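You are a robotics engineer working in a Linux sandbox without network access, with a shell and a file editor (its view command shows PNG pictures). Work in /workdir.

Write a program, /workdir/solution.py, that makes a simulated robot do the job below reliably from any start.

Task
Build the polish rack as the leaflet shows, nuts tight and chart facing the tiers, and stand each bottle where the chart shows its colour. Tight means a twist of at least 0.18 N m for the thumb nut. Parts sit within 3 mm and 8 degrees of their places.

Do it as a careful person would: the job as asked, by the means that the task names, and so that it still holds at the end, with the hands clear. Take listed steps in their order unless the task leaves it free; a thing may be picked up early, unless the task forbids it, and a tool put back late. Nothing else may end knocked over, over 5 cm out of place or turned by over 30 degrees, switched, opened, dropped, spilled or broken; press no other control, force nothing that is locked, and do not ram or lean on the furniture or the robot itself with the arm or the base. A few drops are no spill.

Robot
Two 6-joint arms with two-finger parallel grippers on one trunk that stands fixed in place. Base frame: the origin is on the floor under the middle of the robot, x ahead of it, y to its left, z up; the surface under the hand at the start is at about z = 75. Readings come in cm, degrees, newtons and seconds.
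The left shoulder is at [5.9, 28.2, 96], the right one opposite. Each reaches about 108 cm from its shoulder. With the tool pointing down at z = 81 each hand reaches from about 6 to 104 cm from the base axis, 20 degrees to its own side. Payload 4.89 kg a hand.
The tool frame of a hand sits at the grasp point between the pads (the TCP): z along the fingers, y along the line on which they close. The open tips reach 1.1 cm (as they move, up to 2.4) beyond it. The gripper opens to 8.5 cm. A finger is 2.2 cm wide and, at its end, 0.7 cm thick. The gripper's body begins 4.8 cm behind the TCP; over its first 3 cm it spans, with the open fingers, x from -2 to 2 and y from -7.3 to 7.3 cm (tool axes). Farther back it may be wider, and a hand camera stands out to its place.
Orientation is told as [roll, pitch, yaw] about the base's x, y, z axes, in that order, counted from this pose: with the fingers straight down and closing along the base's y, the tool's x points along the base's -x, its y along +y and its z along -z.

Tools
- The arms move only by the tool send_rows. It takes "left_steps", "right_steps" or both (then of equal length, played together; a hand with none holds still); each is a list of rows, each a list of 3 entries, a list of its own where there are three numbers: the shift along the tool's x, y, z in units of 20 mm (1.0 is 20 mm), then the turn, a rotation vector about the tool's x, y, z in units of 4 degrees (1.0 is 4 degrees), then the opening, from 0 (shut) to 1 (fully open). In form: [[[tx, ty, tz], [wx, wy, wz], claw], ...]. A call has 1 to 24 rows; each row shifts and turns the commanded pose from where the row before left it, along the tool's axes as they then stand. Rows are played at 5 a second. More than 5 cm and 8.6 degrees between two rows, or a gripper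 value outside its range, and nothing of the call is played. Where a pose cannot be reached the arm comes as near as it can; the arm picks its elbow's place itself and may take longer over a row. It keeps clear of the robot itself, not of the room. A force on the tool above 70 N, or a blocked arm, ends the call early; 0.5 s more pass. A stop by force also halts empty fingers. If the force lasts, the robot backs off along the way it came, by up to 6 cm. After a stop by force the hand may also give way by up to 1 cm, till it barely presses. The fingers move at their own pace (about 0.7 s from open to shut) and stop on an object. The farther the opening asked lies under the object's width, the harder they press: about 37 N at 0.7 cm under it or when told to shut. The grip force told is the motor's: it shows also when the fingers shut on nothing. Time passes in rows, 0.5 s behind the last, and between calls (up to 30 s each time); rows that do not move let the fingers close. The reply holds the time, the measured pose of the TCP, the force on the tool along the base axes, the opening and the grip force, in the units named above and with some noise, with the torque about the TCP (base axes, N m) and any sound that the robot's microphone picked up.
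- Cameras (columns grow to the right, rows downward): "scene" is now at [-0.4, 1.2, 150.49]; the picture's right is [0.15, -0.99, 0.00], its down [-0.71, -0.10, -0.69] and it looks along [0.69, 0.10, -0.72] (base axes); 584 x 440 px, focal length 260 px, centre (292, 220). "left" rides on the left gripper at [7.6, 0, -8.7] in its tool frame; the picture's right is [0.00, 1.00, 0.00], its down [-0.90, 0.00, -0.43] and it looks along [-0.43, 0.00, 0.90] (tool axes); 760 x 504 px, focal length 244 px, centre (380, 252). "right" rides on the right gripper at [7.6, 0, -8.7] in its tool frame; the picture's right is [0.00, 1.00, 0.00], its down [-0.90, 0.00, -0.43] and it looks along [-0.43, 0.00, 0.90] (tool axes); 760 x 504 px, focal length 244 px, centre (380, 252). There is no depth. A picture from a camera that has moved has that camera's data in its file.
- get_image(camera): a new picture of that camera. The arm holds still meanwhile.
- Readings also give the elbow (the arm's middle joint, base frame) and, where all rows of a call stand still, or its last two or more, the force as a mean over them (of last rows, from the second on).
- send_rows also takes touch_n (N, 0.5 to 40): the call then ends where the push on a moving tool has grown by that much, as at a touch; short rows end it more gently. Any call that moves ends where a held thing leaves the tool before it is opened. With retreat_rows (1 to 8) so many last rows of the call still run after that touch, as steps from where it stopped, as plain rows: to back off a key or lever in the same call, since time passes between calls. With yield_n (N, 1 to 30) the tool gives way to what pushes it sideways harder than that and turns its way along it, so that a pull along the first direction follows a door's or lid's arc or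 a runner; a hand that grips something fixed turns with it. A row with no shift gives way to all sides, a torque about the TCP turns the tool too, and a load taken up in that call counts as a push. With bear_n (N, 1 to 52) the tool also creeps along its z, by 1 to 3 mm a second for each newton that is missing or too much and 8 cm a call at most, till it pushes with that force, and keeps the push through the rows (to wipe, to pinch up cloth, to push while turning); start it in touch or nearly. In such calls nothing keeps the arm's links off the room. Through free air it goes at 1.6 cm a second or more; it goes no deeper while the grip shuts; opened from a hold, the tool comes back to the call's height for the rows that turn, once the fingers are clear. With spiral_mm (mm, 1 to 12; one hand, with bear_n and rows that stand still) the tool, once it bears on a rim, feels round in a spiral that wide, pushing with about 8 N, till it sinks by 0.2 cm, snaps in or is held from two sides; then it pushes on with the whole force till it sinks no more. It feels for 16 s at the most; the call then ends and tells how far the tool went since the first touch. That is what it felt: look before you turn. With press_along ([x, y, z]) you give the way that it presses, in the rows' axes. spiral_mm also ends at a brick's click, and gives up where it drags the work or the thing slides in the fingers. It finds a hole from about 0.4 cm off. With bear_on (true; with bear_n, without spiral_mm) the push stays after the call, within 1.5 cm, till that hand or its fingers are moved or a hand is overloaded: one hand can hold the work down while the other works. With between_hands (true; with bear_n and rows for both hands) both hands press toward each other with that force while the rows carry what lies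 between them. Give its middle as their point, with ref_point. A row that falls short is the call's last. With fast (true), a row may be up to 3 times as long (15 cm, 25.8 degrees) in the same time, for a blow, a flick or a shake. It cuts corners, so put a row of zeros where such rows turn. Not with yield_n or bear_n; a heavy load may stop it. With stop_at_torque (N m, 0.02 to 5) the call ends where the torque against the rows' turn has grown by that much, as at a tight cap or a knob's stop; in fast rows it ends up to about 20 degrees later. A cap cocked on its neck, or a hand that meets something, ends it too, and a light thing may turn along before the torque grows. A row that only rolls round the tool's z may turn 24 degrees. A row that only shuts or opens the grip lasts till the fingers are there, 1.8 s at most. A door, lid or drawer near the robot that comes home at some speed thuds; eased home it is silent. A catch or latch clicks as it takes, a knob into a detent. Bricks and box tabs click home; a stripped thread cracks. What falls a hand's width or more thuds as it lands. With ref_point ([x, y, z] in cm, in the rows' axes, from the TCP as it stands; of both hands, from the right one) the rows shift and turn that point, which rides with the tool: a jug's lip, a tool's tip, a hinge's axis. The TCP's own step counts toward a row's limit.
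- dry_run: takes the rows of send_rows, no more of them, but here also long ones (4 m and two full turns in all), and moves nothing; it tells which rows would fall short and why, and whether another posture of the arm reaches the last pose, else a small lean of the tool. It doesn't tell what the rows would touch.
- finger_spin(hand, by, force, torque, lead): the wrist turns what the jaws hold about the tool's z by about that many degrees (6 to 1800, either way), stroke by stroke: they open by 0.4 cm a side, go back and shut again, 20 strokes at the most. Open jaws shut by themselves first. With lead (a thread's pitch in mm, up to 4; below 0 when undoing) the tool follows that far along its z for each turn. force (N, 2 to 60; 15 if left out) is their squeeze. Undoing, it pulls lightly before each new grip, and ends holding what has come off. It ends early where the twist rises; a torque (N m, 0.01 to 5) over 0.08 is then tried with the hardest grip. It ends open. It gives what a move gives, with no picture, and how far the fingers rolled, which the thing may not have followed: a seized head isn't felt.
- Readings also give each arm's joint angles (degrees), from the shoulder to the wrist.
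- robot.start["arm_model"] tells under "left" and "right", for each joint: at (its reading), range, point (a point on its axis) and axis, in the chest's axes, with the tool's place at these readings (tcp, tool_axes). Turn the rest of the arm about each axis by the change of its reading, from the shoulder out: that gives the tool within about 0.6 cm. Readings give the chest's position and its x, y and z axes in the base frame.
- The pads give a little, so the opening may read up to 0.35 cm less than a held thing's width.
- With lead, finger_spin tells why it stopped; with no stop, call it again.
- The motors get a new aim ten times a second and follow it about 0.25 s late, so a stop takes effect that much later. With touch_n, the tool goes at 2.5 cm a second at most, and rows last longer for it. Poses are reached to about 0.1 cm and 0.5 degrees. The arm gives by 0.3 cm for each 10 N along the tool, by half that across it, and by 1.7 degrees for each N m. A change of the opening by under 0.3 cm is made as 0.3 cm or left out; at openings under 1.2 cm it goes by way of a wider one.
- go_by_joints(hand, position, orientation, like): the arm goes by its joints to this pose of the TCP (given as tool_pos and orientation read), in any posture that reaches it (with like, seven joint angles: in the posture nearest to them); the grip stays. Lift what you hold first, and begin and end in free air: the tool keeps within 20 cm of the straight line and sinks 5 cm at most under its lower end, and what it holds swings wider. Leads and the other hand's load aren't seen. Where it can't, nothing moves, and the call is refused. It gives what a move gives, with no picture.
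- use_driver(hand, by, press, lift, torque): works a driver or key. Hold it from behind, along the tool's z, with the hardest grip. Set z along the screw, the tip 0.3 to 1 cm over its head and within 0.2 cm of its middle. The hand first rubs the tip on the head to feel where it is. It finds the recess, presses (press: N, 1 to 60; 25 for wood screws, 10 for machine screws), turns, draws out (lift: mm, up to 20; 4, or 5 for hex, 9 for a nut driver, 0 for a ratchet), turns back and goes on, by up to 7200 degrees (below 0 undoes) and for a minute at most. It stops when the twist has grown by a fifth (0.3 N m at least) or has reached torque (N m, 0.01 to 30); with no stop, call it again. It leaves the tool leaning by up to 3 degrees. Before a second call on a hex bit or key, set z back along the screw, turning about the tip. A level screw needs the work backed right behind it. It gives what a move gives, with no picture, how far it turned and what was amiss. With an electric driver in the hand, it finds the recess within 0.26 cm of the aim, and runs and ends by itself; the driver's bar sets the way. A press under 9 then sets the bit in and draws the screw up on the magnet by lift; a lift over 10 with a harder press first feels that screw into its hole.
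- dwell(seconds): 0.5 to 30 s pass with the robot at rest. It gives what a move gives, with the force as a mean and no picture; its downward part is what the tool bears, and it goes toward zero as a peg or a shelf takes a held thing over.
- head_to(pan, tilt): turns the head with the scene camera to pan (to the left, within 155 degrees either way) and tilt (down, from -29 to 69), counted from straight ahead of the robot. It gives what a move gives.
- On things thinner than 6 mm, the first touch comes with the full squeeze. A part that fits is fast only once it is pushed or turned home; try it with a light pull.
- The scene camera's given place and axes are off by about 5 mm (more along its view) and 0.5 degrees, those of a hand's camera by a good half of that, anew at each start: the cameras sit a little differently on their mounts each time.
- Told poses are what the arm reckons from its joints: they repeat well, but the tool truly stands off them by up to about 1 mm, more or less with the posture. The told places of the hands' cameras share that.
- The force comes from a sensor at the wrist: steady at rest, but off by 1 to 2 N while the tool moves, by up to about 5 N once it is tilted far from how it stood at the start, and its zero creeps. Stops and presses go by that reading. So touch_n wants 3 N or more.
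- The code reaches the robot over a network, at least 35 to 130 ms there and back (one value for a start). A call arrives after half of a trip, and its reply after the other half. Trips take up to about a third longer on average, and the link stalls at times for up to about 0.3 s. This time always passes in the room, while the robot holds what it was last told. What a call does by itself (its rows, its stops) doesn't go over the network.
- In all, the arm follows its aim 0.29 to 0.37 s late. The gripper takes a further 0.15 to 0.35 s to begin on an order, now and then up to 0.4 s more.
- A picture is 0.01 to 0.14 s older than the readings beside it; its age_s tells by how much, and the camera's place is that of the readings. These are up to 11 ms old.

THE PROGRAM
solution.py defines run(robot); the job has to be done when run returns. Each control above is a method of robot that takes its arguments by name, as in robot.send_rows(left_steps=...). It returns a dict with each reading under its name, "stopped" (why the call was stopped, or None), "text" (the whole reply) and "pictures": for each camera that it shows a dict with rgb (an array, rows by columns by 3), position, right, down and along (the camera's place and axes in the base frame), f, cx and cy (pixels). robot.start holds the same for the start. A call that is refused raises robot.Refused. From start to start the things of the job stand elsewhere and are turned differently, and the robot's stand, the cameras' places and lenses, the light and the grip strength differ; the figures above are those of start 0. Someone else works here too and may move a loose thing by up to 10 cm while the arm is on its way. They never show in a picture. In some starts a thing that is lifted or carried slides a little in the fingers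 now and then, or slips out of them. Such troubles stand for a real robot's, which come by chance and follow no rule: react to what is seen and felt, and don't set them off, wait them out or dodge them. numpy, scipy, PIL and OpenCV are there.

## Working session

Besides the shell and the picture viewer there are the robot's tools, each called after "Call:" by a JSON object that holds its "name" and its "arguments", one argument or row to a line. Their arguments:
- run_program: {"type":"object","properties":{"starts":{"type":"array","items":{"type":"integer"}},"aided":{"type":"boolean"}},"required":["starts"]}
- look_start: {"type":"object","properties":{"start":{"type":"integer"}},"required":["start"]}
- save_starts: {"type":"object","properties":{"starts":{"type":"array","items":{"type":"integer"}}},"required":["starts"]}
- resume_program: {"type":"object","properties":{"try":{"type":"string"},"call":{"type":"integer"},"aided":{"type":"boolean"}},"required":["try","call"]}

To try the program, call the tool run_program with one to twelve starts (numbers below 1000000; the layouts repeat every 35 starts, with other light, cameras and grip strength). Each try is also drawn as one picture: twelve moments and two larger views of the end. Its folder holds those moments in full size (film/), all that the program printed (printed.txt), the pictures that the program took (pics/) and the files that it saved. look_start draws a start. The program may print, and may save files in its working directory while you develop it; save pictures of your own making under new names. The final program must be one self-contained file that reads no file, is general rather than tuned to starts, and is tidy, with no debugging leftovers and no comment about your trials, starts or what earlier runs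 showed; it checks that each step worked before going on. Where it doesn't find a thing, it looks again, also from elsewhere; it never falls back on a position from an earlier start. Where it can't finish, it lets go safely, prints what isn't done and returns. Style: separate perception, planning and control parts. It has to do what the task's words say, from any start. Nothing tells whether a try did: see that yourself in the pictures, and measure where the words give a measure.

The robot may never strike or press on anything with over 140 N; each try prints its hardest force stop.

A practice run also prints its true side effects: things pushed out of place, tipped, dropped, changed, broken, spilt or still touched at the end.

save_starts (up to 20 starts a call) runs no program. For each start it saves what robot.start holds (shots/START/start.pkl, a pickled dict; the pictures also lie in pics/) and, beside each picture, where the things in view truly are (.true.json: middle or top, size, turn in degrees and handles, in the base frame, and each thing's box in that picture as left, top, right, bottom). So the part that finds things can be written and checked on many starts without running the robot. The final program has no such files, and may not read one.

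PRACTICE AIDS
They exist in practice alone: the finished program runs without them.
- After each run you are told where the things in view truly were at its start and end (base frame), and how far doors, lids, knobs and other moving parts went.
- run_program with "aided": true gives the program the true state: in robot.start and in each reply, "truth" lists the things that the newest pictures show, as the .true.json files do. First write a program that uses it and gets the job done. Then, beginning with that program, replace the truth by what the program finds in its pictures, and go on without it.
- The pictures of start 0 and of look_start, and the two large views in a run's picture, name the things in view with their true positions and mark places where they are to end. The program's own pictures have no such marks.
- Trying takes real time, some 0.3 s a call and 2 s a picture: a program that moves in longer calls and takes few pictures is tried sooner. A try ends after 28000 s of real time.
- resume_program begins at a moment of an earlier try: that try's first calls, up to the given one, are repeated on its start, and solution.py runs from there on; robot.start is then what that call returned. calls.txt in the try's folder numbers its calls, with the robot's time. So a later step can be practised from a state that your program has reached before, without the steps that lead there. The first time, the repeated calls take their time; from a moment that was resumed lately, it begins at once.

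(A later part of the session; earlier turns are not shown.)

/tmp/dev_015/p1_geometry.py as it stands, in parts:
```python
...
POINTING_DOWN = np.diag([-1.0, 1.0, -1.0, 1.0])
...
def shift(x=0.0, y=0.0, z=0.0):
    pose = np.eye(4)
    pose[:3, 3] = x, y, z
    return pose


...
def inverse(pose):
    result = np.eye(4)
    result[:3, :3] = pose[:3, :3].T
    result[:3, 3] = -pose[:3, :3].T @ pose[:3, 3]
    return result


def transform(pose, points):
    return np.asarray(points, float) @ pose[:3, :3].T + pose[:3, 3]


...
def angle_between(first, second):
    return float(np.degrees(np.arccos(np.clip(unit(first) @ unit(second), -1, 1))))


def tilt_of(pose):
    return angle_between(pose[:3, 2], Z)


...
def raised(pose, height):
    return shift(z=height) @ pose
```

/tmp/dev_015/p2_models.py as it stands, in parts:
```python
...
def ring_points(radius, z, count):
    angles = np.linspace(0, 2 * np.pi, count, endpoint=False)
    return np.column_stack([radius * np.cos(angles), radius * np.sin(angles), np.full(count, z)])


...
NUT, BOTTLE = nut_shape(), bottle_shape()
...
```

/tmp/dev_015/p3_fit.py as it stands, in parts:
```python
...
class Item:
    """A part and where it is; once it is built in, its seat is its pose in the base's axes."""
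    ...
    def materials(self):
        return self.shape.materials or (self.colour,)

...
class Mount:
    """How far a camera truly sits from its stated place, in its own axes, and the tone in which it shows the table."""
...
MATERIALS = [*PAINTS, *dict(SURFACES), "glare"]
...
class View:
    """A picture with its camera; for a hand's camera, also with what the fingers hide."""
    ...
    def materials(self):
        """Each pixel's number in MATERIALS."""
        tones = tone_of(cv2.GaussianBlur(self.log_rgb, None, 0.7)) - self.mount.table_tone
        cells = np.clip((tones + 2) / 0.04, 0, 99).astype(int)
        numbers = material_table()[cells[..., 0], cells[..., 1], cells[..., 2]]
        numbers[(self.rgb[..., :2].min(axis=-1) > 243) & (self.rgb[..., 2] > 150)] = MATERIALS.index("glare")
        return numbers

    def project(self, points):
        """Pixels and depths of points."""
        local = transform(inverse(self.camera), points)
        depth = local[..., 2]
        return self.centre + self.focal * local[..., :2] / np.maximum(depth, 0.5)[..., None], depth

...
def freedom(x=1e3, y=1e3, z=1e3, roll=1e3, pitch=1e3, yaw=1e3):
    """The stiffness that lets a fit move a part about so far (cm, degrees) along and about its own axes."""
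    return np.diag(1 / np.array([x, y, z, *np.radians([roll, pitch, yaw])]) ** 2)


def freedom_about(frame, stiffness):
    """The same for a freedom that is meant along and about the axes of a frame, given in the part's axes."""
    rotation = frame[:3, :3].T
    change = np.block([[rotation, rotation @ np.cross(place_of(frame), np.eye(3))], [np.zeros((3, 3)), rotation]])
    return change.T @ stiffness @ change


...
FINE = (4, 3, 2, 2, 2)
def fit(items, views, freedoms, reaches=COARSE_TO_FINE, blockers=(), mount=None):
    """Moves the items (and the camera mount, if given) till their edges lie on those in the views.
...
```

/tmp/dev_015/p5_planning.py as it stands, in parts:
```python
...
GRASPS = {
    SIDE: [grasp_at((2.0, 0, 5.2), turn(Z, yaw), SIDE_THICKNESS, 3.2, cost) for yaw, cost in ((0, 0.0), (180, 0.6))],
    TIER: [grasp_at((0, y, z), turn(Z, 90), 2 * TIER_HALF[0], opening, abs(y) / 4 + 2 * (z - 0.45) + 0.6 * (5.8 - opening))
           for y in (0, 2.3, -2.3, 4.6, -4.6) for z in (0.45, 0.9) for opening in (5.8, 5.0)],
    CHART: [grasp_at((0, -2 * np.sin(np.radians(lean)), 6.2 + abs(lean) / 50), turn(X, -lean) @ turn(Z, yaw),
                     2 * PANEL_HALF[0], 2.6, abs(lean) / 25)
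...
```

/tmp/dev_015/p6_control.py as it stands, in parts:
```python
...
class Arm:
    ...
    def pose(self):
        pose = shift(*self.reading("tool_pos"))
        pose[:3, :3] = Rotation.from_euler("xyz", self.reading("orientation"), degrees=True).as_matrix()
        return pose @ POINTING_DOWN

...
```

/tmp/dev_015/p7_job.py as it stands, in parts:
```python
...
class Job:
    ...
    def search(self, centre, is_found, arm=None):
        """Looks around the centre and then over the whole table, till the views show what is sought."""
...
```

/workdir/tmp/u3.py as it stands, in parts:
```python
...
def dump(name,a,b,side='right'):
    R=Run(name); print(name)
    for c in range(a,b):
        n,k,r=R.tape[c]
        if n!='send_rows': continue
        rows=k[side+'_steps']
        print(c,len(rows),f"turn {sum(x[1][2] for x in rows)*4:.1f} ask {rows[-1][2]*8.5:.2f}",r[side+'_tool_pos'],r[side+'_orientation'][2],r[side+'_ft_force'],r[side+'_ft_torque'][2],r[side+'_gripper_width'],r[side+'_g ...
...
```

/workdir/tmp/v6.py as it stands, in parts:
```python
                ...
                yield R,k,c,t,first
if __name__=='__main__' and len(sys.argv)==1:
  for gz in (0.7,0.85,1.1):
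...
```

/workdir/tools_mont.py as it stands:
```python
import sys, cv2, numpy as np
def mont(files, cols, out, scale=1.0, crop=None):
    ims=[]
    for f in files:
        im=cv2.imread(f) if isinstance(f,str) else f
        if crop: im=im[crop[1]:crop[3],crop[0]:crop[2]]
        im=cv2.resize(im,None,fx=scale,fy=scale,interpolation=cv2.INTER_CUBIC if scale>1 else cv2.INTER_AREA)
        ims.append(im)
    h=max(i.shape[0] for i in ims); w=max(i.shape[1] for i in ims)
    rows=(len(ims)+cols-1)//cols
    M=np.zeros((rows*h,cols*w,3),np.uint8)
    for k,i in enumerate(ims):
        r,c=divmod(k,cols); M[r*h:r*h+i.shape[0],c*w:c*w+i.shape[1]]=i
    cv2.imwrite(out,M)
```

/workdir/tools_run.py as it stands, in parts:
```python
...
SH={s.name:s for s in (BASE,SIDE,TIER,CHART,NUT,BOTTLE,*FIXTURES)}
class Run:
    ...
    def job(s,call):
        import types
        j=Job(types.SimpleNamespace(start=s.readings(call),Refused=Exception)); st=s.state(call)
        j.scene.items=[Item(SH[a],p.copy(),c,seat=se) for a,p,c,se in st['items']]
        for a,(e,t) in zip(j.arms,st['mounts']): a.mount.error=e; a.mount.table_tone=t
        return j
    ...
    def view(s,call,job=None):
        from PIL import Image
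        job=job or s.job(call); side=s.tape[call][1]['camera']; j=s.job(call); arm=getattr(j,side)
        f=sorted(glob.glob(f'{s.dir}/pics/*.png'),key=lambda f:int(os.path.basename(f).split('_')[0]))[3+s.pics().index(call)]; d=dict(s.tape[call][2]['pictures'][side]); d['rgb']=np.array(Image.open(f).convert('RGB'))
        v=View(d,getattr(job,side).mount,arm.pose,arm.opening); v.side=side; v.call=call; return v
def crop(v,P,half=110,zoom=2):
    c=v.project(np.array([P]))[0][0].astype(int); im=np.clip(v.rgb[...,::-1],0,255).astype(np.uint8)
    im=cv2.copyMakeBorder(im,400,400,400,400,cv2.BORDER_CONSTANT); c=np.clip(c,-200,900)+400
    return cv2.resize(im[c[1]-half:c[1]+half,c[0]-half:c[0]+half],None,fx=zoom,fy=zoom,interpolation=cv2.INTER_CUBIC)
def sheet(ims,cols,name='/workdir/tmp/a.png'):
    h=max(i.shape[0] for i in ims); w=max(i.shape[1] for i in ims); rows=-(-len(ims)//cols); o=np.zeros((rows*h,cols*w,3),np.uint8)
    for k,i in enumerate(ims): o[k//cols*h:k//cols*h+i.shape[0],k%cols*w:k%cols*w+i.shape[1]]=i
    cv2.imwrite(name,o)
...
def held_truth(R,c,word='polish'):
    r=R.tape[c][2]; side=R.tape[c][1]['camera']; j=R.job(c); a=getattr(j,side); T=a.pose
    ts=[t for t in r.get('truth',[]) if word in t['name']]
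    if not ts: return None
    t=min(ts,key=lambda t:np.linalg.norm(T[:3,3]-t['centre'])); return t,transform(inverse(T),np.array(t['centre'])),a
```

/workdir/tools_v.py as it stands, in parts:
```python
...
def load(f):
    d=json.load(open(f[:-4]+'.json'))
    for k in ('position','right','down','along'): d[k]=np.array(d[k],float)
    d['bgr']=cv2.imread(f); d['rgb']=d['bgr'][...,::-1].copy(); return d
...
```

View /workdir/runs/015_start67/film.png

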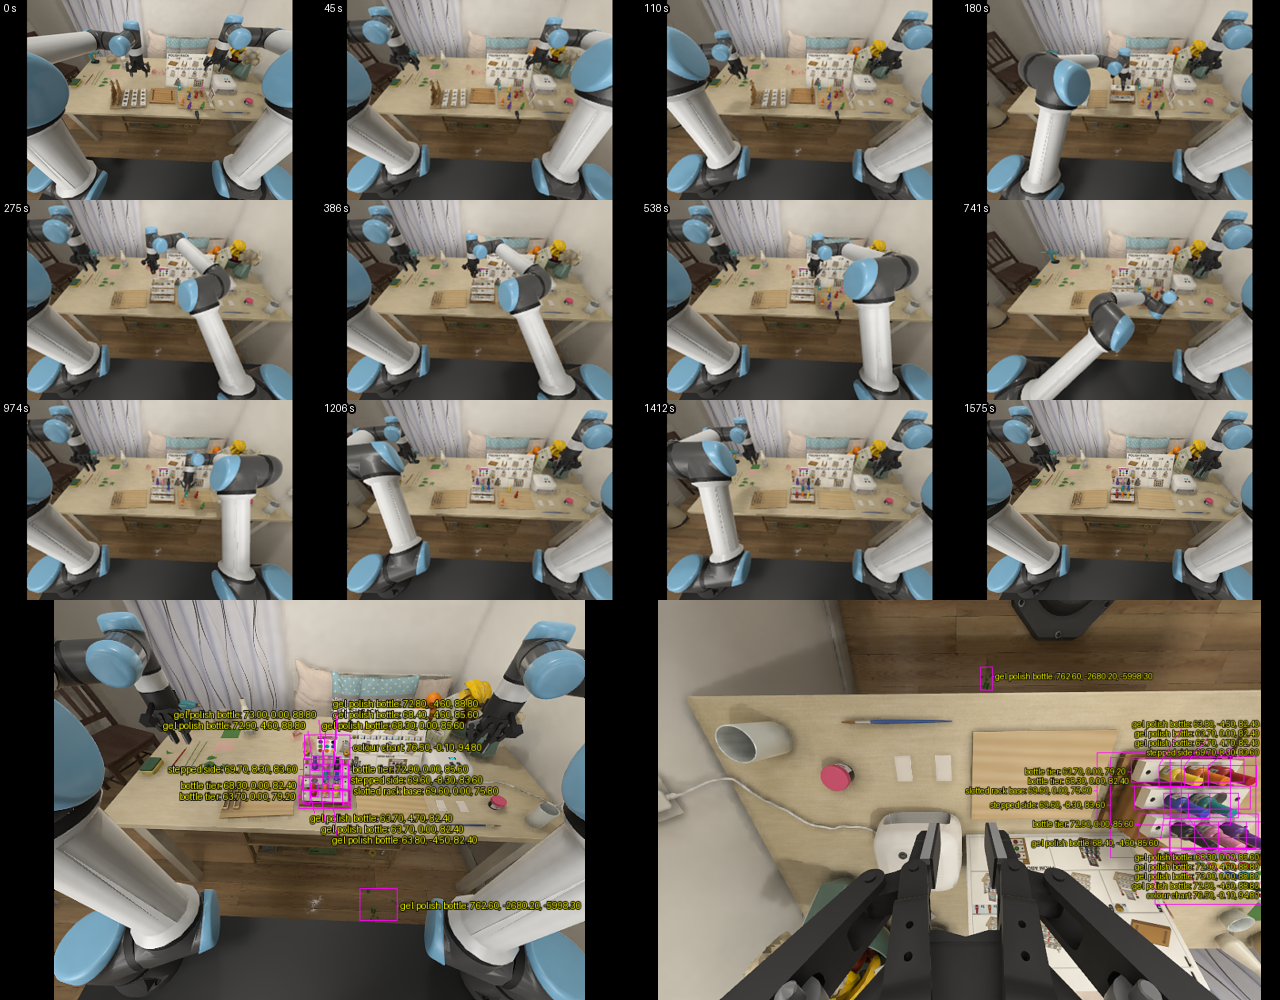

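```bash
cd /workdir && cat > tmp/w2.py <<'E'
exec(open('/workdir/tools_run.py').read())
import re
for name in sys.argv[1:]:
    R=Run(name); L=open(R.dir+'/log.txt').read().split('\n')
    cur=None
    for l in L:
        m=re.search(r'=====\s(\w+) bottle',l)
        if m: cur=m.group(1)
        if 'plan bottle' in l: pl=l
        m=re.match(r'\[(\d+) .*measure_load slip (\[.*?\]) s=([\d.]+)',l)
        if m and cur:
            c=int(m.group(1)); h=held_truth(R,c)
            if not h: print(c,'none'); continue
            t,loc,a=h
            gc=re.search(r'c=([\d.]+) w=([\d.]+)',pl).groups()
            print(name[4:],c,cur,gc,'true centre in tool',loc.round(2),'tilt',t['tilt'],'hand',round(tilt_of(a.pose@POINTING_DOWN),1),'slip',m.group(2),m.group(3))
E
python3 tmp/w2.py 015_start67 015_start36 015_start64 015_start38 | sed 's/true centre in tool//' | cut -c1-150
```

```text
start67 317 black ('0.8', '1.6')  [1.88 0.05 2.58] tilt 10 hand 60.1 slip [0.26, -0.02, 0.13, 0.03, -9.08, -0.01] 0.89
start67 332 black ('0.0', '1.6')  [0.29 0.05 3.44] tilt 1 hand 12.2 slip [0.01, -0.0, -0.03, -0.01, -0.11, 0.0] 0.77
start67 347 pink ('0.0', '1.6')  [0.09 0.   3.54] tilt 0 hand 12.1 slip [0.11, -0.0, 0.01, -0.01, 0.11, -0.0] 0.69
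start67 362 purple ('0.0', '1.6')  [0.27 0.05 3.35] tilt 1 hand 12.0 slip [0.02, -0.0, 0.06, -0.01, -0.1, 0.0] 0.70
start67 377 blue ('0.0', '1.6')  [ 0.18 -0.06  3.36] tilt 0 hand 12.1 slip [-0.07, -0.05, 0.06, -0.01, 2.58, -0.0] 0.95
start67 392 teal ('1.4', '1.6')  [1.51 0.08 3.49] tilt 1 hand 59.8 slip [0.2, 0.06, -0.09, 0.05, 0.51, -0.01] 0.87
start67 406 teal ('0.1', '1.6')  [ 0.03 -0.    3.36] tilt 0 hand 0.1 slip [-0.32, -0.02, -0.37, 0.01, 5.07, -0.0] 0.86
start67 436 teal ('0.4', '1.6')  [-0.44 -0.09  3.72] tilt 1 hand 24.8 slip [-0.14, -0.05, 0.17, -0.02, -0.65, -0.01] 0.82
start67 450 teal ('0.1', '1.6')  [-0.04 -0.04  3.21] tilt 0 hand 0.2 slip [-0.26, -0.04, -0.19, -0.01, 4.6, -0.0] 0.87
start67 480 teal ('0.4', '1.6')  [-0.46 -0.05  3.89] tilt 2 hand 24.9 slip [-0.35, -0.07, -0.81, -0.04, 3.14, -0.03] 0.79
start67 494 teal ('0.1', '1.6')  [ 0.03 -0.01  3.17] tilt 0 hand 0.3 slip [0.0, -0.0, 0.01, -0.01, -0.0, -0.0] 0.70
start67 509 green ('0.1', '1.6')  [ 0.17 -0.02  3.21] tilt 1 hand 0.2 slip [0.78, 0.01, -0.89, 0.0, -11.06, 0.0] 0.81
start67 511 green ('0.1', '1.6')  [ 0.13 -0.03  3.15] tilt 11 hand 11.0 slip [0.77, 0.01, -0.89, 0.01, -11.05, 0.0] 0.55
start67 603 yellow ('0.0', '1.6')  [0.23 0.02 3.48] tilt 0 hand 12.0 slip [-0.09, -0.05, 0.03, -0.02, 1.29, 0.0] 0.92
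start67 618 orange ('0.1', '1.6')  [0.09 0.02 3.21] tilt 0 hand 0.0 slip [-0.01, -0.0, -0.03, -0.01, 0.1, 0.0] 0.77
start67 633 red ('0.1', '1.6')  [ 0.11 -0.01  3.12] tilt 1 hand 0.0 slip [-0.04, -0.01, 0.1, -0.02, -0.1, 0.0] 0.65
start36 304 black ('0.0', '1.6')  [0.24 0.08 3.5 ] tilt 1 hand 11.7 slip [0.09, 0.01, -0.07, 0.01, -0.2, 0.0] 0.78
start36 320 pink ('0.0', '1.6')  [0.19 0.04 3.45] tilt 0 hand 11.9 slip [0.02, 0.01, -0.04, 0.04, 0.0, -0.01] 0.68
start36 337 purple ('0.0', '1.6')  [0.3  0.06 3.47] tilt 1 hand 12.1 slip [0.33, 0.08, 0.44, 0.03, -9.34, -0.01] 0.85
start36 341 purple ('0.0', '1.6')  [ 0.42 -0.    3.13] tilt 22 hand 3.1 slip [-1.32, 0.02, 0.63, 0.01, 10.4, -0.01] 0.78
start36 344 purple ('0.0', '1.6')  [0.37 0.06 3.15] tilt 3 hand 22.5 slip [-1.29, 0.02, 0.64, 0.01, 10.4, -0.0] 0.67
start36 348 purple ('0.0', '1.6')  [0.23 0.06 2.85] tilt 5 hand 22.7 slip [-0.76, 0.06, 0.54, 0.04, 9.07, -0.03] 0.95
start36 351 purple ('0.0', '1.6')  [0.29 0.04 2.95] tilt 3 hand 21.1 slip [-0.77, 0.07, 0.53, 0.05, 9.06, -0.04] 0.81
start36 385 purple ('0.3', '1.6')  [ 0.5  -0.03  3.62] tilt 1 hand 24.9 slip [0.04, -0.0, -0.01, -0.02, -0.06, 0.01] 0.72
start36 401 purple ('0.1', '1.6')  [-0.04  0.01  3.29] tilt 1 hand 0.3 slip [-0.02, 0.0, -0.01, 0.01, -0.1, 0.0] 0.79
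start36 416 blue ('1.5', '1.6')  [-1.95 -0.03  1.68] tilt 89 hand 0.1 slip [-0.35, -0.05, -0.02, 0.02, 3.19, 0.0] 0.89
start36 439 blue ('1.0', '1.6')  [-1.7   0.06  3.21] tilt 1 hand 60.2 slip [-0.03, -0.01, -0.31, 0.01, -2.54, 0.0] 1.00
start36 453 blue ('0.0', '1.6')  [0.16 0.05 3.45] tilt 1 hand 12.1 slip [0.04, 0.0, -0.02, 0.01, -0.11, -0.0] 0.83
start36 468 teal ('0.1', '1.6')  [-0.01 -0.02  3.26] tilt 1 hand 0.1 slip [-0.0, -0.0, -0.07, -0.01, -0.1, -0.0] 0.75
start36 483 green ('0.1', '1.6')  [-0.01  0.05  3.12] tilt 0 hand 0.3 slip [-0.18, -0.01, -0.21, -0.01, 4.04, 0.0] 0.80
start36 499 yellow ('1.6', '2.8')  [-0.78 -0.06  1.95] tilt 1 hand 44.9 slip [0.06, -0.02, -0.13, -0.07, 4.61, 0.04] 0.84
start36 513 yellow ('0.0', '1.6')  [0.26 0.01 3.44] tilt 1 hand 12.2 slip [-0.18, 0.04, 0.24, 0.02, -1.83, -0.01] 0.88
start36 528 orange ('0.1', '1.6')  [-0.14 -0.02  3.21] tilt 0 hand 0.2 slip [0.19, 0.01, -0.06, -0.0, -1.22, 0.0] 0.80
start36 543 red ('0.1', '1.6')  [-0.02  0.06  3.2 ] tilt 1 hand 0.1 slip [0.11, -0.02, -0.14, -0.0, -0.02, -0.0] 0.83
start64 377 black ('0.1', '1.6')  [-0.16  0.03  3.09] tilt 1 hand 0.2 slip [0.0, -0.0, 0.04, -0.01, -0.0, -0.0] 0.67
start64 393 pink ('0.0', '1.6')  [ 0.33 -0.16  3.54] tilt 0 hand 12.2 slip [0.12, 0.01, 0.06, 0.01, -3.0, -0.0] 0.84
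start64 409 purple ('0.1', '1.6')  [-0.11  0.09  3.21] tilt 0 hand 0.2 slip [0.02, 0.0, -0.02, 0.01, 0.09, 0.0] 0.76
start64 424 blue ('0.0', '1.6')  [ 0.19 -0.13  3.32] tilt 1 hand 12.2 slip [0.29, -0.01, 0.27, -0.01, -3.21, 0.0] 0.73
start64 439 teal ('1.6', '2.8')  [-0.85 -0.11  1.73] tilt 0 hand 44.8 slip [0.12, 0.07, -0.04, 0.02, 0.94, -0.01] 0.86
start64 453 teal ('0.1', '1.6')  [ 0.05 -0.08  3.22] tilt 1 hand 0.3 slip [0.06, 0.04, -0.23, 0.01, 1.59, -0.0] 0.77
start64 468 green ('0.1', '1.6')  [ 0.02 -0.15  3.37] tilt 0 hand 0.1 slip [-0.18, 0.03, -0.5, 0.01, 4.85, -0.0] 0.77
start64 497 green ('0.3', '1.6')  [ 0.25 -0.03  3.54] tilt 2 hand 25.0 slip [0.23, 0.09, 0.08, 0.02, -0.34, -0.01] 0.85
start64 513 green ('0.1', '1.6')  [0.01 0.13 3.17] tilt 1 hand 0.4 slip [-0.01, 0.0, 0.08, 0.01, -0.2, -0.0] 0.67
start64 529 yellow ('1.6', '2.8')  [-0.91 -0.11  1.89] tilt 1 hand 45.1 slip [0.22, 0.07, -0.05, -0.06, 2.03, 0.04] 0.88
start64 543 yellow ('0.0', '1.6')  [ 0.17 -0.05  3.43] tilt 1 hand 11.9 slip [0.04, 0.0, 0.0, 0.0, 0.01, -0.0] 0.70
start64 558 orange ('2.5', '2.8')  [ 0.57 -0.11  1.71] tilt 90 hand 0.1 slip [-0.55, 0.02, -0.08, 0.06, 3.9, -0.0] 0.80
start64 572 orange ('0.8', '1.6')  [ 1.58 -0.05  3.04] tilt 1 hand 60.1 slip [-0.03, 0.1, 0.05, 0.06, 1.76, -0.02] 0.79
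start64 586 orange ('0.1', '1.6')  [-0.1   0.07  3.15] tilt 1 hand 0.4 slip [0.02, 0.0, -0.05, -0.0, -0.3, -0.0] 0.70
start64 601 red ('0.1', '1.6')  [-0.22 -0.04  5.62] tilt 2 hand 0.4 slip [1.64, 0.02, 0.27, 0.0, -15.31, 0.0] 0.60
start64 605 red ('0.1', '1.6')  [-0.95  0.    4.07] tilt 2 hand 15.4 slip [1.76, 0.04, -0.67, 0.0, -17.08, 0.0] 0.93
start38 317 black ('0.1', '1.6')  [-0.01  0.    3.24] tilt 0 hand 0.1 slip [0.08, -0.0, -0.05, -0.01, -0.0, -0.0] 0.77
start38 333 pink ('0.0', '1.6')  [-0.01 -0.08  3.33] tilt 0 hand 12.1 slip [0.06, -0.0, 0.12, -0.01, -0.0, 0.0] 0.80
start38 348 purple ('1.5', '1.6')  [-1.99 -0.01  1.78] tilt 89 hand 0.1 slip [-0.39, -0.01, 0.03, 0.02, 3.67, -0.0] 0.92
start38 364 purple ('0.3', '1.6')  [ 0.35 -0.    3.39] tilt 1 hand 24.8 slip [-0.14, 0.04, 0.27, 0.01, 0.86, -0.01] 0.84
start38 379 blue ('0.0', '1.6')  [ 0.02 -0.07  3.48] tilt 1 hand 11.5 slip [0.05, -0.0, -0.07, -0.0, -0.1, -0.0] 0.85
start38 394 teal ('0.1', '1.6')  [-0.02 -0.09  3.08] tilt 0 hand 0.4 slip [-0.02, 0.0, 0.06, 0.02, 0.2, -0.0] 0.73
start38 409 green ('0.1', '1.6')  [-0.1  -0.    3.19] tilt 0 hand 0.1 slip [-0.01, -0.0, -0.01, -0.01, 0.1, -0.0] 0.64
start38 424 yellow ('0.0', '1.6')  [ 0.06 -0.07  3.45] tilt 0 hand 12.1 slip [-0.2, 0.0, 0.29, 0.01, -1.51, -0.0] 0.86
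start38 441 orange ('0.1', '1.6')  [0.06 0.02 3.13] tilt 1 hand 0.3 slip [-0.14, -0.0, -0.14, -0.01, 3.19, -0.0] 0.85
start38 457 red ('0.1', '1.6')  [0.09 0.07 3.19] tilt 0 hand 0.3 slip [-0.04, -0.0, -0.0, -0.0, 0.1, 0.0] 0.69
```

```bash
cd /workdir && awk '/===== red/,0' runs/015_start64/log.txt | head -24 | cut -c1-170; grep -n "def overlay" -A14 devlib.py; cat > tmp/w3.py <<'E'
exec(open('/workdir/tools_run.py').read())
ims=[]
for name,c in [('015_start67',406),('015_start67',509),('015_start67',494),('015_start36',337),('015_start64',468),('015_start64',601),('015_start64',605),('015_start67',317)]:
    R=Run(name); v=R.view(c); t,loc,a=held_truth(R,c)
    im=crop(v,transform(a.pose,(0,0,2.5)),half=62,zoom=2.6)
    ims.append(im)
sheet(ims,4)
E
python3 tmp/w3.py
```

```text
[591 1171s] >attempt ===== red bottle
[591 1171s]  plan bottle red [51.43, -23.74, 75.9] [-0.0, 0.0, 0.0] s=0.83 right c=0.1 w=1.6 ['yaw 0 lean 0 gap 2.0', 'yaw -87 lean 0 gap 0.9'] 
[595 1177s]  confirm True bottle red [51.41, -23.75, 75.9] [-0.0, -0.0, 0.0] s=0.74 moved [-0.02, -0.02, -0.0, 0.0, -0.0, -0.0] 
[599 1184s]  take F[-1.0, 1.5, -0.3] M[-0.2, -0.13, -0.01] o1.56 
[601 1189s]  measure_load slip [1.64, 0.02, 0.27, 0.0, -15.31, 0.0] s=0.60 F[-0.9, 1.4, 0.1] M[-0.18, -0.11, -0.01] o1.56 
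[601 1189s]  track_rack True [0.02, 0.0, -0.04, 0.0, -0.0, 0.02] 
[603 1193s]  follow STOP stopped in row 3 (right hand): the force on the tool changed by as muc F[-1.4, 1.5, 0.0] M[-0.21, -0.17, -0.07] o1.63 
[603 1193s]  lower_to h=3.07 F[-1.4, 1.5, 0.0] M[-0.21, -0.17, -0.07] o1.63 
[604 1211s]  press_down (8, 3) {'spiral_mm': 3} z=79.85 F[-3.5, 1.1, 8.0] M[-0.15, -0.07, -0.06] o1.63 
[604 1211s]  insert False off [0.04, 0.2, 1.1, -0.4, 0.08, 1.12] 
[605 1211s]  measure_load slip [1.76, 0.04, -0.67, 0.0, -17.08, 0.0] s=0.93 F[-3.5, 1.1, 8.0] M[-0.15, -0.07, -0.06] o1.63 
[605 1211s]  track_rack True [0.08, -0.04, -0.01, 0.0, -0.01, -0.0] 
[608 1215s]  track_rack True [-0.04, 0.01, 0.01, 0.0, -0.01, -0.14] 
[608 1215s]  sighting red bottle 0.65 
[608 1215s] >inspect .
[612 1223s]  track_rack True [0.06, 0.02, -0.01, -0.0, -0.01, 0.2] 
[612 1223s]  sighting orange bottle 0.43 
[612 1223s]  inspect [] 
[612 1223s] >recover .
10:def overlay(view, items, zoom=2, blockers=(), crop=True, mask=False, pad=15):
11-    im=np.clip(view.rgb[...,::-1],0,255).astype(np.uint8).copy()
12-    if mask: im[view.open==0]=im[view.open==0]//2+np.array([0,0,90],np.uint8)
13-    im=cv2.resize(im,None,fx=zoom,fy=zoom,interpolation=cv2.INTER_CUBIC); al=[]
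14-    for it in items:
15-        _,P,N,r=visible_edges(view,it,[*items,*blockers])
16-        if not len(P): continue
17-        uv=view.project(P)[0]; o,s=search_edges(view,uv,N,r,2); al.append(uv)
18-        for p,oo,ss in zip(uv,o,s):
19-            c=(0,255,0) if ss>2.5 and abs(oo)<1 else (0,0,255)
20-            cv2.circle(im,tuple(np.round(((p+0.5)*zoom-0.5)*16).astype(int).tolist()),14,c,-1,cv2.LINE_AA,4)
21-    if crop and al:
22-        al=np.concatenate(al); lo=np.maximum((al.min(0)-pad)*zoom,0).astype(int); hi=((al.max(0)+pad)*zoom).astype(int)
23-        im=im[lo[1]:hi[1],lo[0]:hi[0]]
24-    return im
```

View /workdir/tmp/a.png

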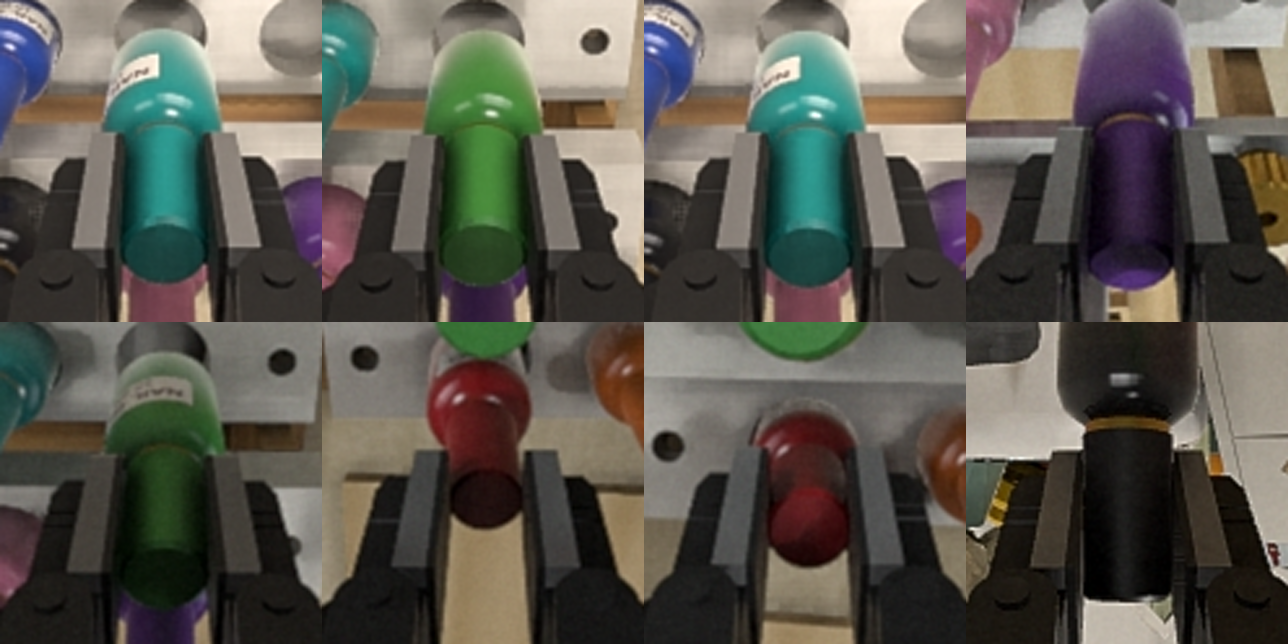

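```bash
cd /workdir && cat > tmp/w4.py <<'E'
exec(open('/workdir/tools_run.py').read())
import re
# collect held-bottle pictures with the kinematic hold: (view, colour, kinematic pose, true centre, true tilt, blockers)
out=[]
G=GRASPS[BOTTLE]
for name in ['015_start67','015_start36','015_start64','015_start38','014_start4','014_start32','014_start3']:
    R=Run(name); L=open(R.dir+'/log.txt').read().split('\n'); cur=None; first=False
    for l in L:
        m=re.search(r'plan bottle (\w+)',l)
        if m: cur=m.group(1)
        if '=====' in l and 'bottle' not in l: cur=None
        m=re.match(r'\[(\d+) .*confirm True bottle \w+ (\[.*?\]) (\[.*?\])',l)
        if m: P=shift(*eval(m.group(2))); P[:3,:3]=Rotation.from_euler('xyz',eval(m.group(3)),degrees=True).as_matrix()
        m=re.match(r'\[(\d+) .* take F',l)
        if m and cur:
            c=int(m.group(1)); side='left' if 'left_steps' in R.tape[c][1] else 'right'; hold=inverse(getattr(R.job(c-1),side).pose)@P; first=True; t0=tilt_of(P)
        m=re.match(r'\[(\d+) .*measure_load',l)
        if m and cur and first:
            c=int(m.group(1)); h=held_truth(R,c); first=False
            if not h: continue
            t,loc,a=h; j=R.job(c); v=R.view(c,j)
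            bl=[(i.shape.name,i.pose,i.colour) for i in j.scene.items if i.colour!=cur]
            out.append(dict(name=name,c=c,colour=cur,hold=hold,loc=loc,tilt=t['tilt'],t0=t0,bl=bl,tool=a.pose,opening=a.opening,err=v.mount.error,tone=v.mount.table_tone,
                pic=dict(R.tape[c][2]['pictures'][v.side],rgb=v.rgb.astype(np.uint8))))
pickle.dump(out,open('tmp/held2.pkl','wb')); print(len(out))
E
python3 tmp/w4.py; cat > tmp/w5.py <<'E'
exec(open('/workdir/tools_run.py').read())
H=pickle.load(open('tmp/held2.pkl','rb'))
def mk(h):
    m=Mount(); m.error=h['err']; m.table_tone=h['tone']; v=View(h['pic'],m,h['tool'],h['opening'])
    return v,[Item(SH[a],p,c) for a,p,c in h['bl']]
if __name__=='__main__':
  for h in H:
    v,bl=mk(h); P=h['tool']@h['hold']; lean=angle_between(h['hold'][:3,2],-Z)
    e=h['loc']-transform(h['hold'],(0,0,3.6)); S=[]
    pads=inverse(P)@v.tool@shift(z=1.2)
    for sag in np.arange(0,2.9,0.2):
        it=Item(BOTTLE,raised(P,-sag),h['colour']); fit([it],[v],[freedom_about(pads,freedom(.02,.02,.02,.1,.1,.2))],FINE,bl); S.append(it.support)
    print(h['name'][4:].replace('start',''),h['c'],h['colour'][:3],f"l{lean:.0f} t{h['t0']:.0f}",e.round(1).tolist(),' '.join(f'{s*100:.0f}' for s in S))
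E
python3 tmp/w5.py
```

```text
106
67 317 bla l60 t102 [0.2, -0.0, -0.3] 40 26 22 24 18 21 16 14 16 16 14 13 10 8 9
67 332 bla l12 t0 [0.1, 0.0, 0.0] 77 52 48 50 51 49 40 32 30 29 34 28 22 26 25
67 347 pin l12 t0 [0.0, 0.0, 0.1] 66 61 51 54 57 58 62 43 33 31 33 33 33 37 37
67 362 pur l12 t0 [0.1, 0.1, -0.0] 82 57 52 58 62 61 59 38 31 27 24 25 23 21 20
67 377 blu l12 t0 [0.0, -0.1, 0.0] 57 44 49 60 50 45 41 20 26 36 40 43 47 48 42
67 392 tea l60 t60 [-0.1, 0.0, 0.3] 71 53 50 43 30 26 45 29 30 31 29 34 38 26 14
67 406 tea l0 t0 [0.0, 0.0, 0.1] 76 59 47 50 62 67 61 61 56 42 41 40 42 38 44
67 436 tea l25 t80 [0.0, -0.1, 0.1] 50 71 68 56 69 68 59 51 42 36 26 36 35 35 36
67 450 tea l0 t0 [0.0, 0.0, -0.0] 82 54 50 51 61 59 60 53 45 42 41 45 44 43 40
67 480 tea l25 t74 [0.1, -0.1, 0.4] 37 36 45 48 54 48 40 44 59 58 50 35 33 37 39
67 494 tea l0 t0 [0.0, -0.0, -0.0] 76 60 44 57 63 60 58 64 56 44 47 44 46 41 43
67 509 gre l0 t0 [0.1, -0.0, 0.0] 58 43 47 43 45 55 34 48 39 27 18 20 24 26 25
67 603 yel l12 t0 [0.0, 0.1, 0.1] 71 52 52 52 51 59 49 34 32 46 45 47 46 42 44
67 618 ora l0 t0 [0.1, 0.0, -0.0] 75 46 52 58 65 60 59 56 54 51 50 52 49 48 53
67 633 red l0 t0 [0.1, -0.0, -0.0] 61 46 44 47 54 42 48 52 43 38 32 30 31 31 30
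36 42 pur l45 t76 [-0.0, -0.1, 0.2] 60 29 29 26 23 14 9 10 9 9 10 10 9 9 11
36 304 bla l12 t0 [0.1, 0.1, 0.0] 78 53 48 47 41 38 32 20 20 25 23 17 18 23 24
36 320 pin l12 t0 [-0.0, 0.0, -0.0] 68 52 56 55 49 52 43 35 33 34 34 40 49 42 39
36 337 pur l12 t0 [0.1, 0.0, 0.0] 64 50 41 44 25 27 29 23 19 21 20 21 22 27 20
36 385 pur l25 t68 [-0.0, -0.0, 0.0] 72 36 39 36 34 28 26 22 25 28 32 30 21 15 25
36 401 pur l0 t0 [-0.1, -0.1, 0.1] 45 47 42 40 29 29 33 47 42 39 48 47 48 42 49
36 416 blu l90 t93 [0.0, -0.1, -0.0] 58 32 6 10 8 11 18 28 24 20 13 13 24 17 13
36 439 blu l60 t92 [-0.0, 0.1, 0.2] 67 23 23 26 25 41 35 8 5 13 8 2 29 39 38
36 453 blu l12 t0 [-0.0, -0.0, 0.0] 73 57 57 49 46 41 38 27 23 20 22 24 25 26 27
36 468 tea l0 t0 [-0.0, 0.0, -0.0] 67 46 46 49 52 48 39 45 42 42 38 46 42 42 45
36 483 gre l0 t0 [0.0, 0.1, -0.0] 63 54 45 53 60 46 47 45 49 45 42 48 50 50 48
36 499 yel l45 t56 [-0.1, -0.0, 0.4] 66 57 57 58 47 44 43 43 45 39 37 28 31 28 21
36 513 yel l12 t0 [0.0, 0.0, 0.0] 61 42 52 48 43 39 36 27 22 28 27 22 26 30 32
36 528 ora l0 t0 [-0.0, -0.0, 0.0] 57 57 43 36 46 42 40 38 39 36 39 37 44 36 40
36 543 red l0 t0 [-0.0, 0.0, 0.0] 57 42 32 44 43 38 39 41 43 37 40 35 39 33 36
64 377 bla l0 t0 [-0.2, -0.0, -0.1] 68 52 26 38 40 33 29 37 37 33 36 47 44 45 52
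64 393 pin l12 t0 [0.1, -0.2, 0.2] 58 62 63 49 53 42 40 37 29 30 36 31 28 28 33
64 409 pur l0 t0 [-0.1, 0.0, -0.0] 76 53 43 42 38 40 42 28 28 42 34 32 33 32 29
64 424 blu l12 t0 [-0.0, -0.1, -0.0] 42 42 33 38 29 30 20 23 28 28 29 34 42 35 40
64 439 tea l45 t49 [-0.2, -0.1, 0.2] 64 48 43 37 37 24 26 18 24 20 19 15 19 14 18
64 453 tea l0 t0 [0.0, -0.0, -0.0] 53 49 42 45 49 37 45 35 39 36 35 33 35 29 42
64 468 gre l0 t0 [0.0, -0.2, 0.2] 48 67 40 47 55 43 35 41 39 39 36 45 49 42 41
64 497 gre l25 t78 [-0.3, -0.0, 0.0] 36 23 30 23 23 19 13 12 10 7 13 10 7 8 13
64 513 gre l0 t0 [-0.0, 0.1, 0.0] 73 48 46 53 48 40 36 34 34 30 29 32 29 29 31
64 529 yel l45 t49 [-0.2, -0.1, 0.3] 74 55 55 47 47 37 33 32 23 21 21 24 18 12 15
64 543 yel l12 t0 [-0.0, -0.1, 0.0] 59 52 53 41 40 37 32 22 32 25 24 29 28 32 30
64 558 ora l90 t92 [-0.1, -0.1, 0.2] 52 69 40 30 26 24 19 23 21 10 14 8 3 7 6
64 572 ora l60 t92 [-0.1, -0.0, 0.1] 42 40 34 29 28 14 16 14 12 14 10 10 5 7 4
64 586 ora l0 t0 [-0.1, 0.1, -0.0] 59 56 52 57 53 53 48 34 48 40 42 45 34 39 34
64 601 red l0 t0 [-0.2, -0.0, 2.4] 11 17 18 16 11 11 11 11 22 30 42 45 54 38 33
38 41 ora l45 t77 [-0.2, 0.0, 0.1] 67 34 34 35 31 26 31 34 30 33 28 31 34 36 19
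38 317 bla l0 t0 [0.1, 0.0, 0.0] 67 42 24 30 34 27 24 25 36 36 21 25 26 23 29
38 333 pin l12 t0 [-0.2, -0.0, 0.0] 74 55 56 52 58 38 36 32 33 40 38 36 36 38 35
38 348 pur l90 t93 [-0.1, -0.1, 0.2] 46 55 12 20 21 11 9 14 19 13 17 9 8 8 4
38 364 pur l25 t93 [-0.2, -0.0, -0.1] 56 49 53 39 32 30 26 24 23 23 23 27 29 29 34
38 379 blu l12 t0 [-0.2, -0.1, -0.0] 71 44 40 47 36 34 28 25 21 20 25 25 20 21 22
38 394 tea l0 t0 [-0.0, -0.0, -0.0] 54 47 31 39 40 45 35 33 37 39 38 38 37 42 38
38 409 gre l0 t0 [-0.1, 0.0, -0.0] 70 53 41 54 43 42 41 49 46 44 41 48 52 48 49
38 424 yel l12 t0 [-0.2, -0.1, 0.1] 73 51 50 60 52 41 44 31 33 31 29 34 33 35 34
38 441 ora l0 t0 [0.0, 0.1, -0.0] 56 50 41 43 59 48 42 46 46 51 47 59 50 47 45
38 457 red l0 t0 [0.1, 0.1, -0.0] 67 45 45 41 43 42 39 30 39 49 42 38 41 35 36
4 402 bla l12 t0 [-0.0, -0.1, 0.1] 36 29 24 33 31 23 27 16 15 19 17 16 14 15 20
4 418 pin l12 t0 [-0.1, 0.0, 0.1] 59 54 42 61 55 49 42 34 37 36 35 37 40 31 36
4 434 pur l12 t0 [-0.2, 0.1, -0.0] 54 46 49 53 48 47 29 26 26 25 27 26 23 24 31
4 451 blu l12 t0 [-0.1, 0.0, 0.1] 46 47 54 58 49 46 35 23 30 31 37 37 43 43 34
4 467 tea l0 t0 [-0.1, -0.1, -0.0] 42 51 41 42 60 47 46 50 33 37 43 45 44 42 48
4 483 gre l0 t0 [-0.0, -0.1, 0.1] 41 38 31 34 44 32 33 43 28 30 31 37 40 38 36
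4 499 yel l12 t0 [-0.1, 0.0, -0.0] 50 48 54 62 56 54 41 24 24 24 27 20 21 22 19
4 515 ora l0 t0 [-0.0, 0.0, -0.0] 49 45 45 46 58 45 52 57 44 39 43 52 44 47 45
4 531 red l0 t0 [-0.0, -0.1, 0.0] 42 40 34 37 48 34 40 52 37 33 32 28 36 37 32
32 332 pin l12 t0 [0.1, -0.0, 0.3] 47 76 79 69 66 53 55 52 51 37 32 28 30 29 29
32 348 pur l12 t0 [0.0, -0.1, -0.0] 88 67 58 59 56 57 49 29 25 25 25 21 18 16 19
32 365 blu l12 t0 [0.0, -0.0, -0.0] 90 66 62 61 65 74 51 38 35 43 40 52 51 48 49
32 381 tea l60 t61 [0.0, 0.0, 0.2] 79 50 47 42 43 35 38 39 38 36 32 46 38 34 22
32 428 tea l0 t0 [0.1, 0.1, -0.0] 47 47 38 39 34 35 31 26 24 24 28 41 34 33 34
32 445 gre l0 t0 [0.1, -0.0, -0.0] 69 51 44 47 51 53 50 48 45 36 36 34 34 33 34
32 461 yel l12 t0 [0.0, 0.0, 0.1] 85 60 74 65 72 56 53 42 36 44 54 44 49 48 45
32 477 ora l0 t0 [0.1, -0.0, -0.1] 62 40 39 49 53 50 45 47 48 41 45 49 46 51 45
32 493 red l0 t0 [0.0, -0.0, -0.1] 77 61 54 57 62 57 62 57 48 39 39 32 32 37 38
3 42 ora l45 t77 [-0.0, -0.0, 0.1] 69 34 38 38 26 19 15 23 25 26 29 27 30 31 21
3 311 bla l0 t0 [0.1, -0.0, -0.0] 60 36 29 36 38 33 38 21 39 46 36 27 34 39 33
3 328 pin l0 t1 [-0.1, -0.0, 0.1] 17 0 0 0 0 0 0 0 0 0 0 0 0 0 0
3 346 pin l0 t0 [-0.1, -0.0, 0.0] 3 3 0 0 0 0 0 0 0 0 0 0 0 0 0
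3 364 pin l0 t0 [-0.1, 0.0, 0.0] 0 0 0 0 0 0 0 0 0 0 0 0 0 0 0
3 382 pin l0 t0 [-0.0, 0.0, -0.0] 3 0 0 0 0 0 0 0 0 0 0 0 0 0 0
3 400 pin l0 t0 [-0.1, 0.0, -0.0] 0 0 0 0 0 0 0 0 0 0 0 0 0 0 0
3 418 pin l0 t0 [-0.1, 0.0, 0.0] 0 3 0 0 0 0 0 0 0 0 0 0 0 0 0
3 436 pin l0 t0 [-0.1, -0.0, 0.0] 0 0 0 0 0 0 0 0 0 0 0 0 0 0 0
3 454 pin l0 t1 [-0.1, 0.0, 0.1] 20 3 0 0 0 0 0 0 0 0 0 0 0 0 0
3 482 blu l12 t0 [-0.0, 0.1, 0.0] 80 57 58 51 52 46 44 33 34 27 27 25 22 18 19
3 498 tea l0 t0 [0.0, -0.0, 0.0] 72 67 56 53 63 60 57 53 50 41 43 43 41 40 34
3 514 gre l0 t0 [0.1, 0.1, 0.0] 76 58 29 41 47 42 41 42 46 34 31 43 49 49 51
3 530 yel l12 t2 [0.0, 0.0, -0.1] 56 50 49 45 42 32 31 29 22 29 33 27 36 34 25
3 546 ora l0 t0 [0.0, -0.1, 0.0] 67 53 56 50 39 45 43 53 52 44 45 45 45 48 42
3 562 red l0 t0 [0.0, 0.0, -0.0] 76 55 59 53 52 52 48 44 44 54 52 49 42 46 39
3 584 pin l0 t1 [-0.1, 0.0, 0.1] 23 3 0 0 0 0 0 0 0 0 0 0 0 0 0
3 602 pin l0 t0 [-0.2, -0.1, 0.3] 7 0 0 0 0 0 0 0 0 0 0 0 0 0 0
3 620 pin l0 t1 [-0.1, 0.0, 0.2] 20 7 0 0 0 0 0 0 0 0 0 0 0 0 0
3 638 pin l0 t1 [-0.1, -0.0, 0.2] 23 0 0 0 0 0 0 0 0 0 0 0 0 0 0
3 656 pin l0 t1 [-0.2, 0.0, 0.1] 20 0 0 0 0 0 0 0 0 0 0 0 0 0 0
3 674 pin l0 t0 [-0.1, 0.0, 0.0] 0 0 0 0 0 0 0 0 0 0 0 0 0 0 0
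3 692 pin l0 t0 [-0.1, -0.0, 0.0] 0 0 0 0 0 0 0 0 0 0 0 0 0 0 0
3 710 pin l0 t0 [-0.0, 0.0, -0.0] 3 0 0 0 0 0 0 0 0 0 0 0 0 0 0
3 743 pin l0 t0 [-0.1, -0.0, 0.0] 3 0 0 0 0 0 0 0 0 0 0 0 0 0 0
3 761 pin l0 t1 [-0.1, -0.0, 0.1] 23 0 0 0 0 0 0 0 0 0 0 0 0 0 0
3 779 pin l0 t0 [-0.1, 0.1, 0.0] 7 0 0 0 0 0 0 0 0 0 0 0 0 0 0
3 797 pin l0 t1 [-0.1, 0.0, 0.3] 20 0 0 0 0 0 0 0 0 0 0 0 0 0 0
3 815 pin l0 t1 [-0.1, -0.0, 0.2] 7 10 0 0 0 0 0 0 0 0 0 0 0 0 0
3 833 pin l0 t0 [-0.1, -0.0, -0.0] 0 0 0 0 0 0 0 0 0 0 0 0 0 0 0
3 851 pin l0 t0 [-0.1, 0.1, -0.0] 7 0 0 0 0 0 0 0 0 0 0 0 0 0 0
3 869 pin l0 t1 [-0.1, 0.0, 0.2] 27 0 0 0 0 0 0 0 0 0 0 0 0 0 0
```

```bash
cd /workdir && cat > tmp/w6.py <<'E'
__name__='x'
exec(open('/workdir/tmp/w5.py').read())
def paint_cover(item, view):
    outline = np.zeros_like(view.open)
    for centre, profile in item.shape.lathes:
        points = np.concatenate([centre + ring_points(radius, z, 16) for z, radius in profile])
        cv2.fillConvexPoly(outline, cv2.convexHull(view.project(transform(item.pose, points))[0].round().astype(np.int32)), 1)
    shown = view.materials[(outline & view.open) > 0]
    return np.sum(shown == MATERIALS.index(item.colour)), len(shown)
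o=[]
for h in H:
    if h['name']=='014_start3' and h['colour']=='pink': continue
    v,bl=mk(h); P=h['tool']@h['hold']; lean=angle_between(h['hold'][:3,2],-Z)
    e=h['loc']-transform(h['hold'],(0,0,3.6)); sags=np.arange(-0.6,2.9,0.1)
    S=np.array([paint_cover(Item(BOTTLE,raised(P,-s),h['colour']),v) for s in sags]); r=[]
    for w in (0.35,0.5):
        sc=S[:,0]-w*S[:,1]; k=sc.argmax(); r.append(f'{sags[k]:.1f}/{S[k,0]/S[k,1]*100:.0f}')
    o.append(f"{h['name'][4:].replace('start','')}:{h['c']} {h['colour'][:3]} l{lean:.0f} e{e[2]:.1f} "+' '.join(r))
for i in range(0,len(o),4): print(' | '.join(o[i:i+4]))
E
python3 tmp/w6.py
```

```text
67:317 bla l60 e-0.3 -0.0/84 -0.0/84 | 67:332 bla l12 e0.0 -0.0/81 -0.0/81 | 67:347 pin l12 e0.1 -0.0/90 -0.0/90 | 67:362 pur l12 e-0.0 0.1/91 0.1/91
67:377 blu l12 e0.0 -0.1/79 -0.1/79 | 67:392 tea l60 e0.3 -0.0/69 -0.0/69 | 67:406 tea l0 e0.1 0.1/83 0.1/83 | 67:436 tea l25 e0.1 0.5/95 0.5/95
67:450 tea l0 e-0.0 -0.0/83 -0.0/83 | 67:480 tea l25 e0.4 1.1/99 1.1/99 | 67:494 tea l0 e-0.0 0.1/83 0.1/83 | 67:509 gre l0 e0.0 0.1/89 0.1/89
67:603 yel l12 e0.1 0.1/66 0.1/66 | 67:618 ora l0 e-0.0 0.1/69 0.1/69 | 67:633 red l0 e-0.0 -0.0/84 -0.0/84 | 36:42 pur l45 e0.2 -0.0/86 -0.0/86
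36:304 bla l12 e0.0 -0.5/84 -0.5/84 | 36:320 pin l12 e-0.0 -0.1/70 -0.1/70 | 36:337 pur l12 e0.0 -0.0/86 -0.0/86 | 36:385 pur l25 e0.0 -0.2/72 -0.2/72
36:401 pur l0 e0.1 1.1/52 1.5/53 | 36:416 blu l90 e-0.0 0.1/79 -0.0/79 | 36:439 blu l60 e0.2 -0.2/55 -0.2/55 | 36:453 blu l12 e0.0 -0.1/86 -0.1/86
36:468 tea l0 e-0.0 0.1/71 0.1/71 | 36:483 gre l0 e-0.0 0.1/74 0.1/74 | 36:499 yel l45 e0.4 -0.2/15 2.8/13 | 36:513 yel l12 e0.0 -0.0/42 -0.0/42
36:528 ora l0 e0.0 1.8/53 1.8/53 | 36:543 red l0 e0.0 0.1/74 0.1/74 | 64:377 bla l0 e-0.1 0.1/72 0.1/72 | 64:393 pin l12 e0.2 -0.0/85 -0.0/85
64:409 pur l0 e-0.0 1.2/62 1.2/62 | 64:424 blu l12 e-0.0 -0.3/73 -0.3/73 | 64:439 tea l45 e0.2 -0.0/86 -0.0/86 | 64:453 tea l0 e-0.0 -0.0/83 -0.0/83
64:468 gre l0 e0.2 0.2/75 0.2/75 | 64:497 gre l25 e0.0 -0.1/88 -0.1/88 | 64:513 gre l0 e0.0 0.1/88 0.1/88 | 64:529 yel l45 e0.3 -0.1/43 -0.1/43
64:543 yel l12 e0.0 -0.0/35 -0.0/35 | 64:558 ora l90 e0.2 0.7/79 1.2/81 | 64:572 ora l60 e0.1 -0.0/71 -0.0/71 | 64:586 ora l0 e-0.0 1.5/41 1.5/41
64:601 red l0 e2.4 2.7/52 2.7/52 | 38:41 ora l45 e0.1 0.1/53 0.1/53 | 38:317 bla l0 e0.0 0.1/68 0.1/68 | 38:333 pin l12 e0.0 -0.0/71 -0.0/71
38:348 pur l90 e0.2 -0.1/85 -0.1/85 | 38:364 pur l25 e-0.1 -0.2/84 -0.2/84 | 38:379 blu l12 e-0.0 -0.1/93 -0.1/93 | 38:394 tea l0 e-0.0 0.1/84 0.1/84
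38:409 gre l0 e-0.0 -0.0/74 -0.0/74 | 38:424 yel l12 e0.1 -0.0/44 -0.0/44 | 38:441 ora l0 e-0.0 1.5/39 1.5/39 | 38:457 red l0 e-0.0 1.2/58 1.2/58
4:402 bla l12 e0.1 -0.1/83 -0.1/83 | 4:418 pin l12 e0.1 -0.1/80 -0.1/80 | 4:434 pur l12 e-0.0 -0.2/81 -0.2/81 | 4:451 blu l12 e0.1 -0.2/78 -0.2/78
4:467 tea l0 e-0.0 -0.1/75 -0.1/75 | 4:483 gre l0 e0.1 -0.1/76 -0.1/76 | 4:499 yel l12 e-0.0 -0.1/77 -0.1/77 | 4:515 ora l0 e-0.0 -0.0/68 -0.0/68
4:531 red l0 e0.0 -0.2/79 -0.2/79 | 32:332 pin l12 e0.3 0.3/86 0.3/86 | 32:348 pur l12 e-0.0 -0.0/90 -0.0/90 | 32:365 blu l12 e-0.0 -0.0/78 -0.0/78
32:381 tea l60 e0.2 -0.0/73 -0.0/73 | 32:428 tea l0 e-0.0 -0.0/76 -0.0/76 | 32:445 gre l0 e-0.0 -0.0/87 -0.0/87 | 32:461 yel l12 e0.1 -0.0/61 -0.0/61
32:477 ora l0 e-0.1 0.1/67 0.1/67 | 32:493 red l0 e-0.1 -0.0/82 0.1/82 | 3:42 ora l45 e0.1 0.1/59 0.1/59 | 3:311 bla l0 e-0.0 0.1/80 0.2/80
3:482 blu l12 e0.0 -0.1/91 -0.1/91 | 3:498 tea l0 e0.0 0.2/81 0.2/81 | 3:514 gre l0 e0.0 0.2/74 0.2/74 | 3:530 yel l12 e-0.1 -0.1/41 -0.1/41
3:546 ora l0 e0.0 1.5/35 1.5/35 | 3:562 red l0 e-0.0 0.7/59 0.7/59
```

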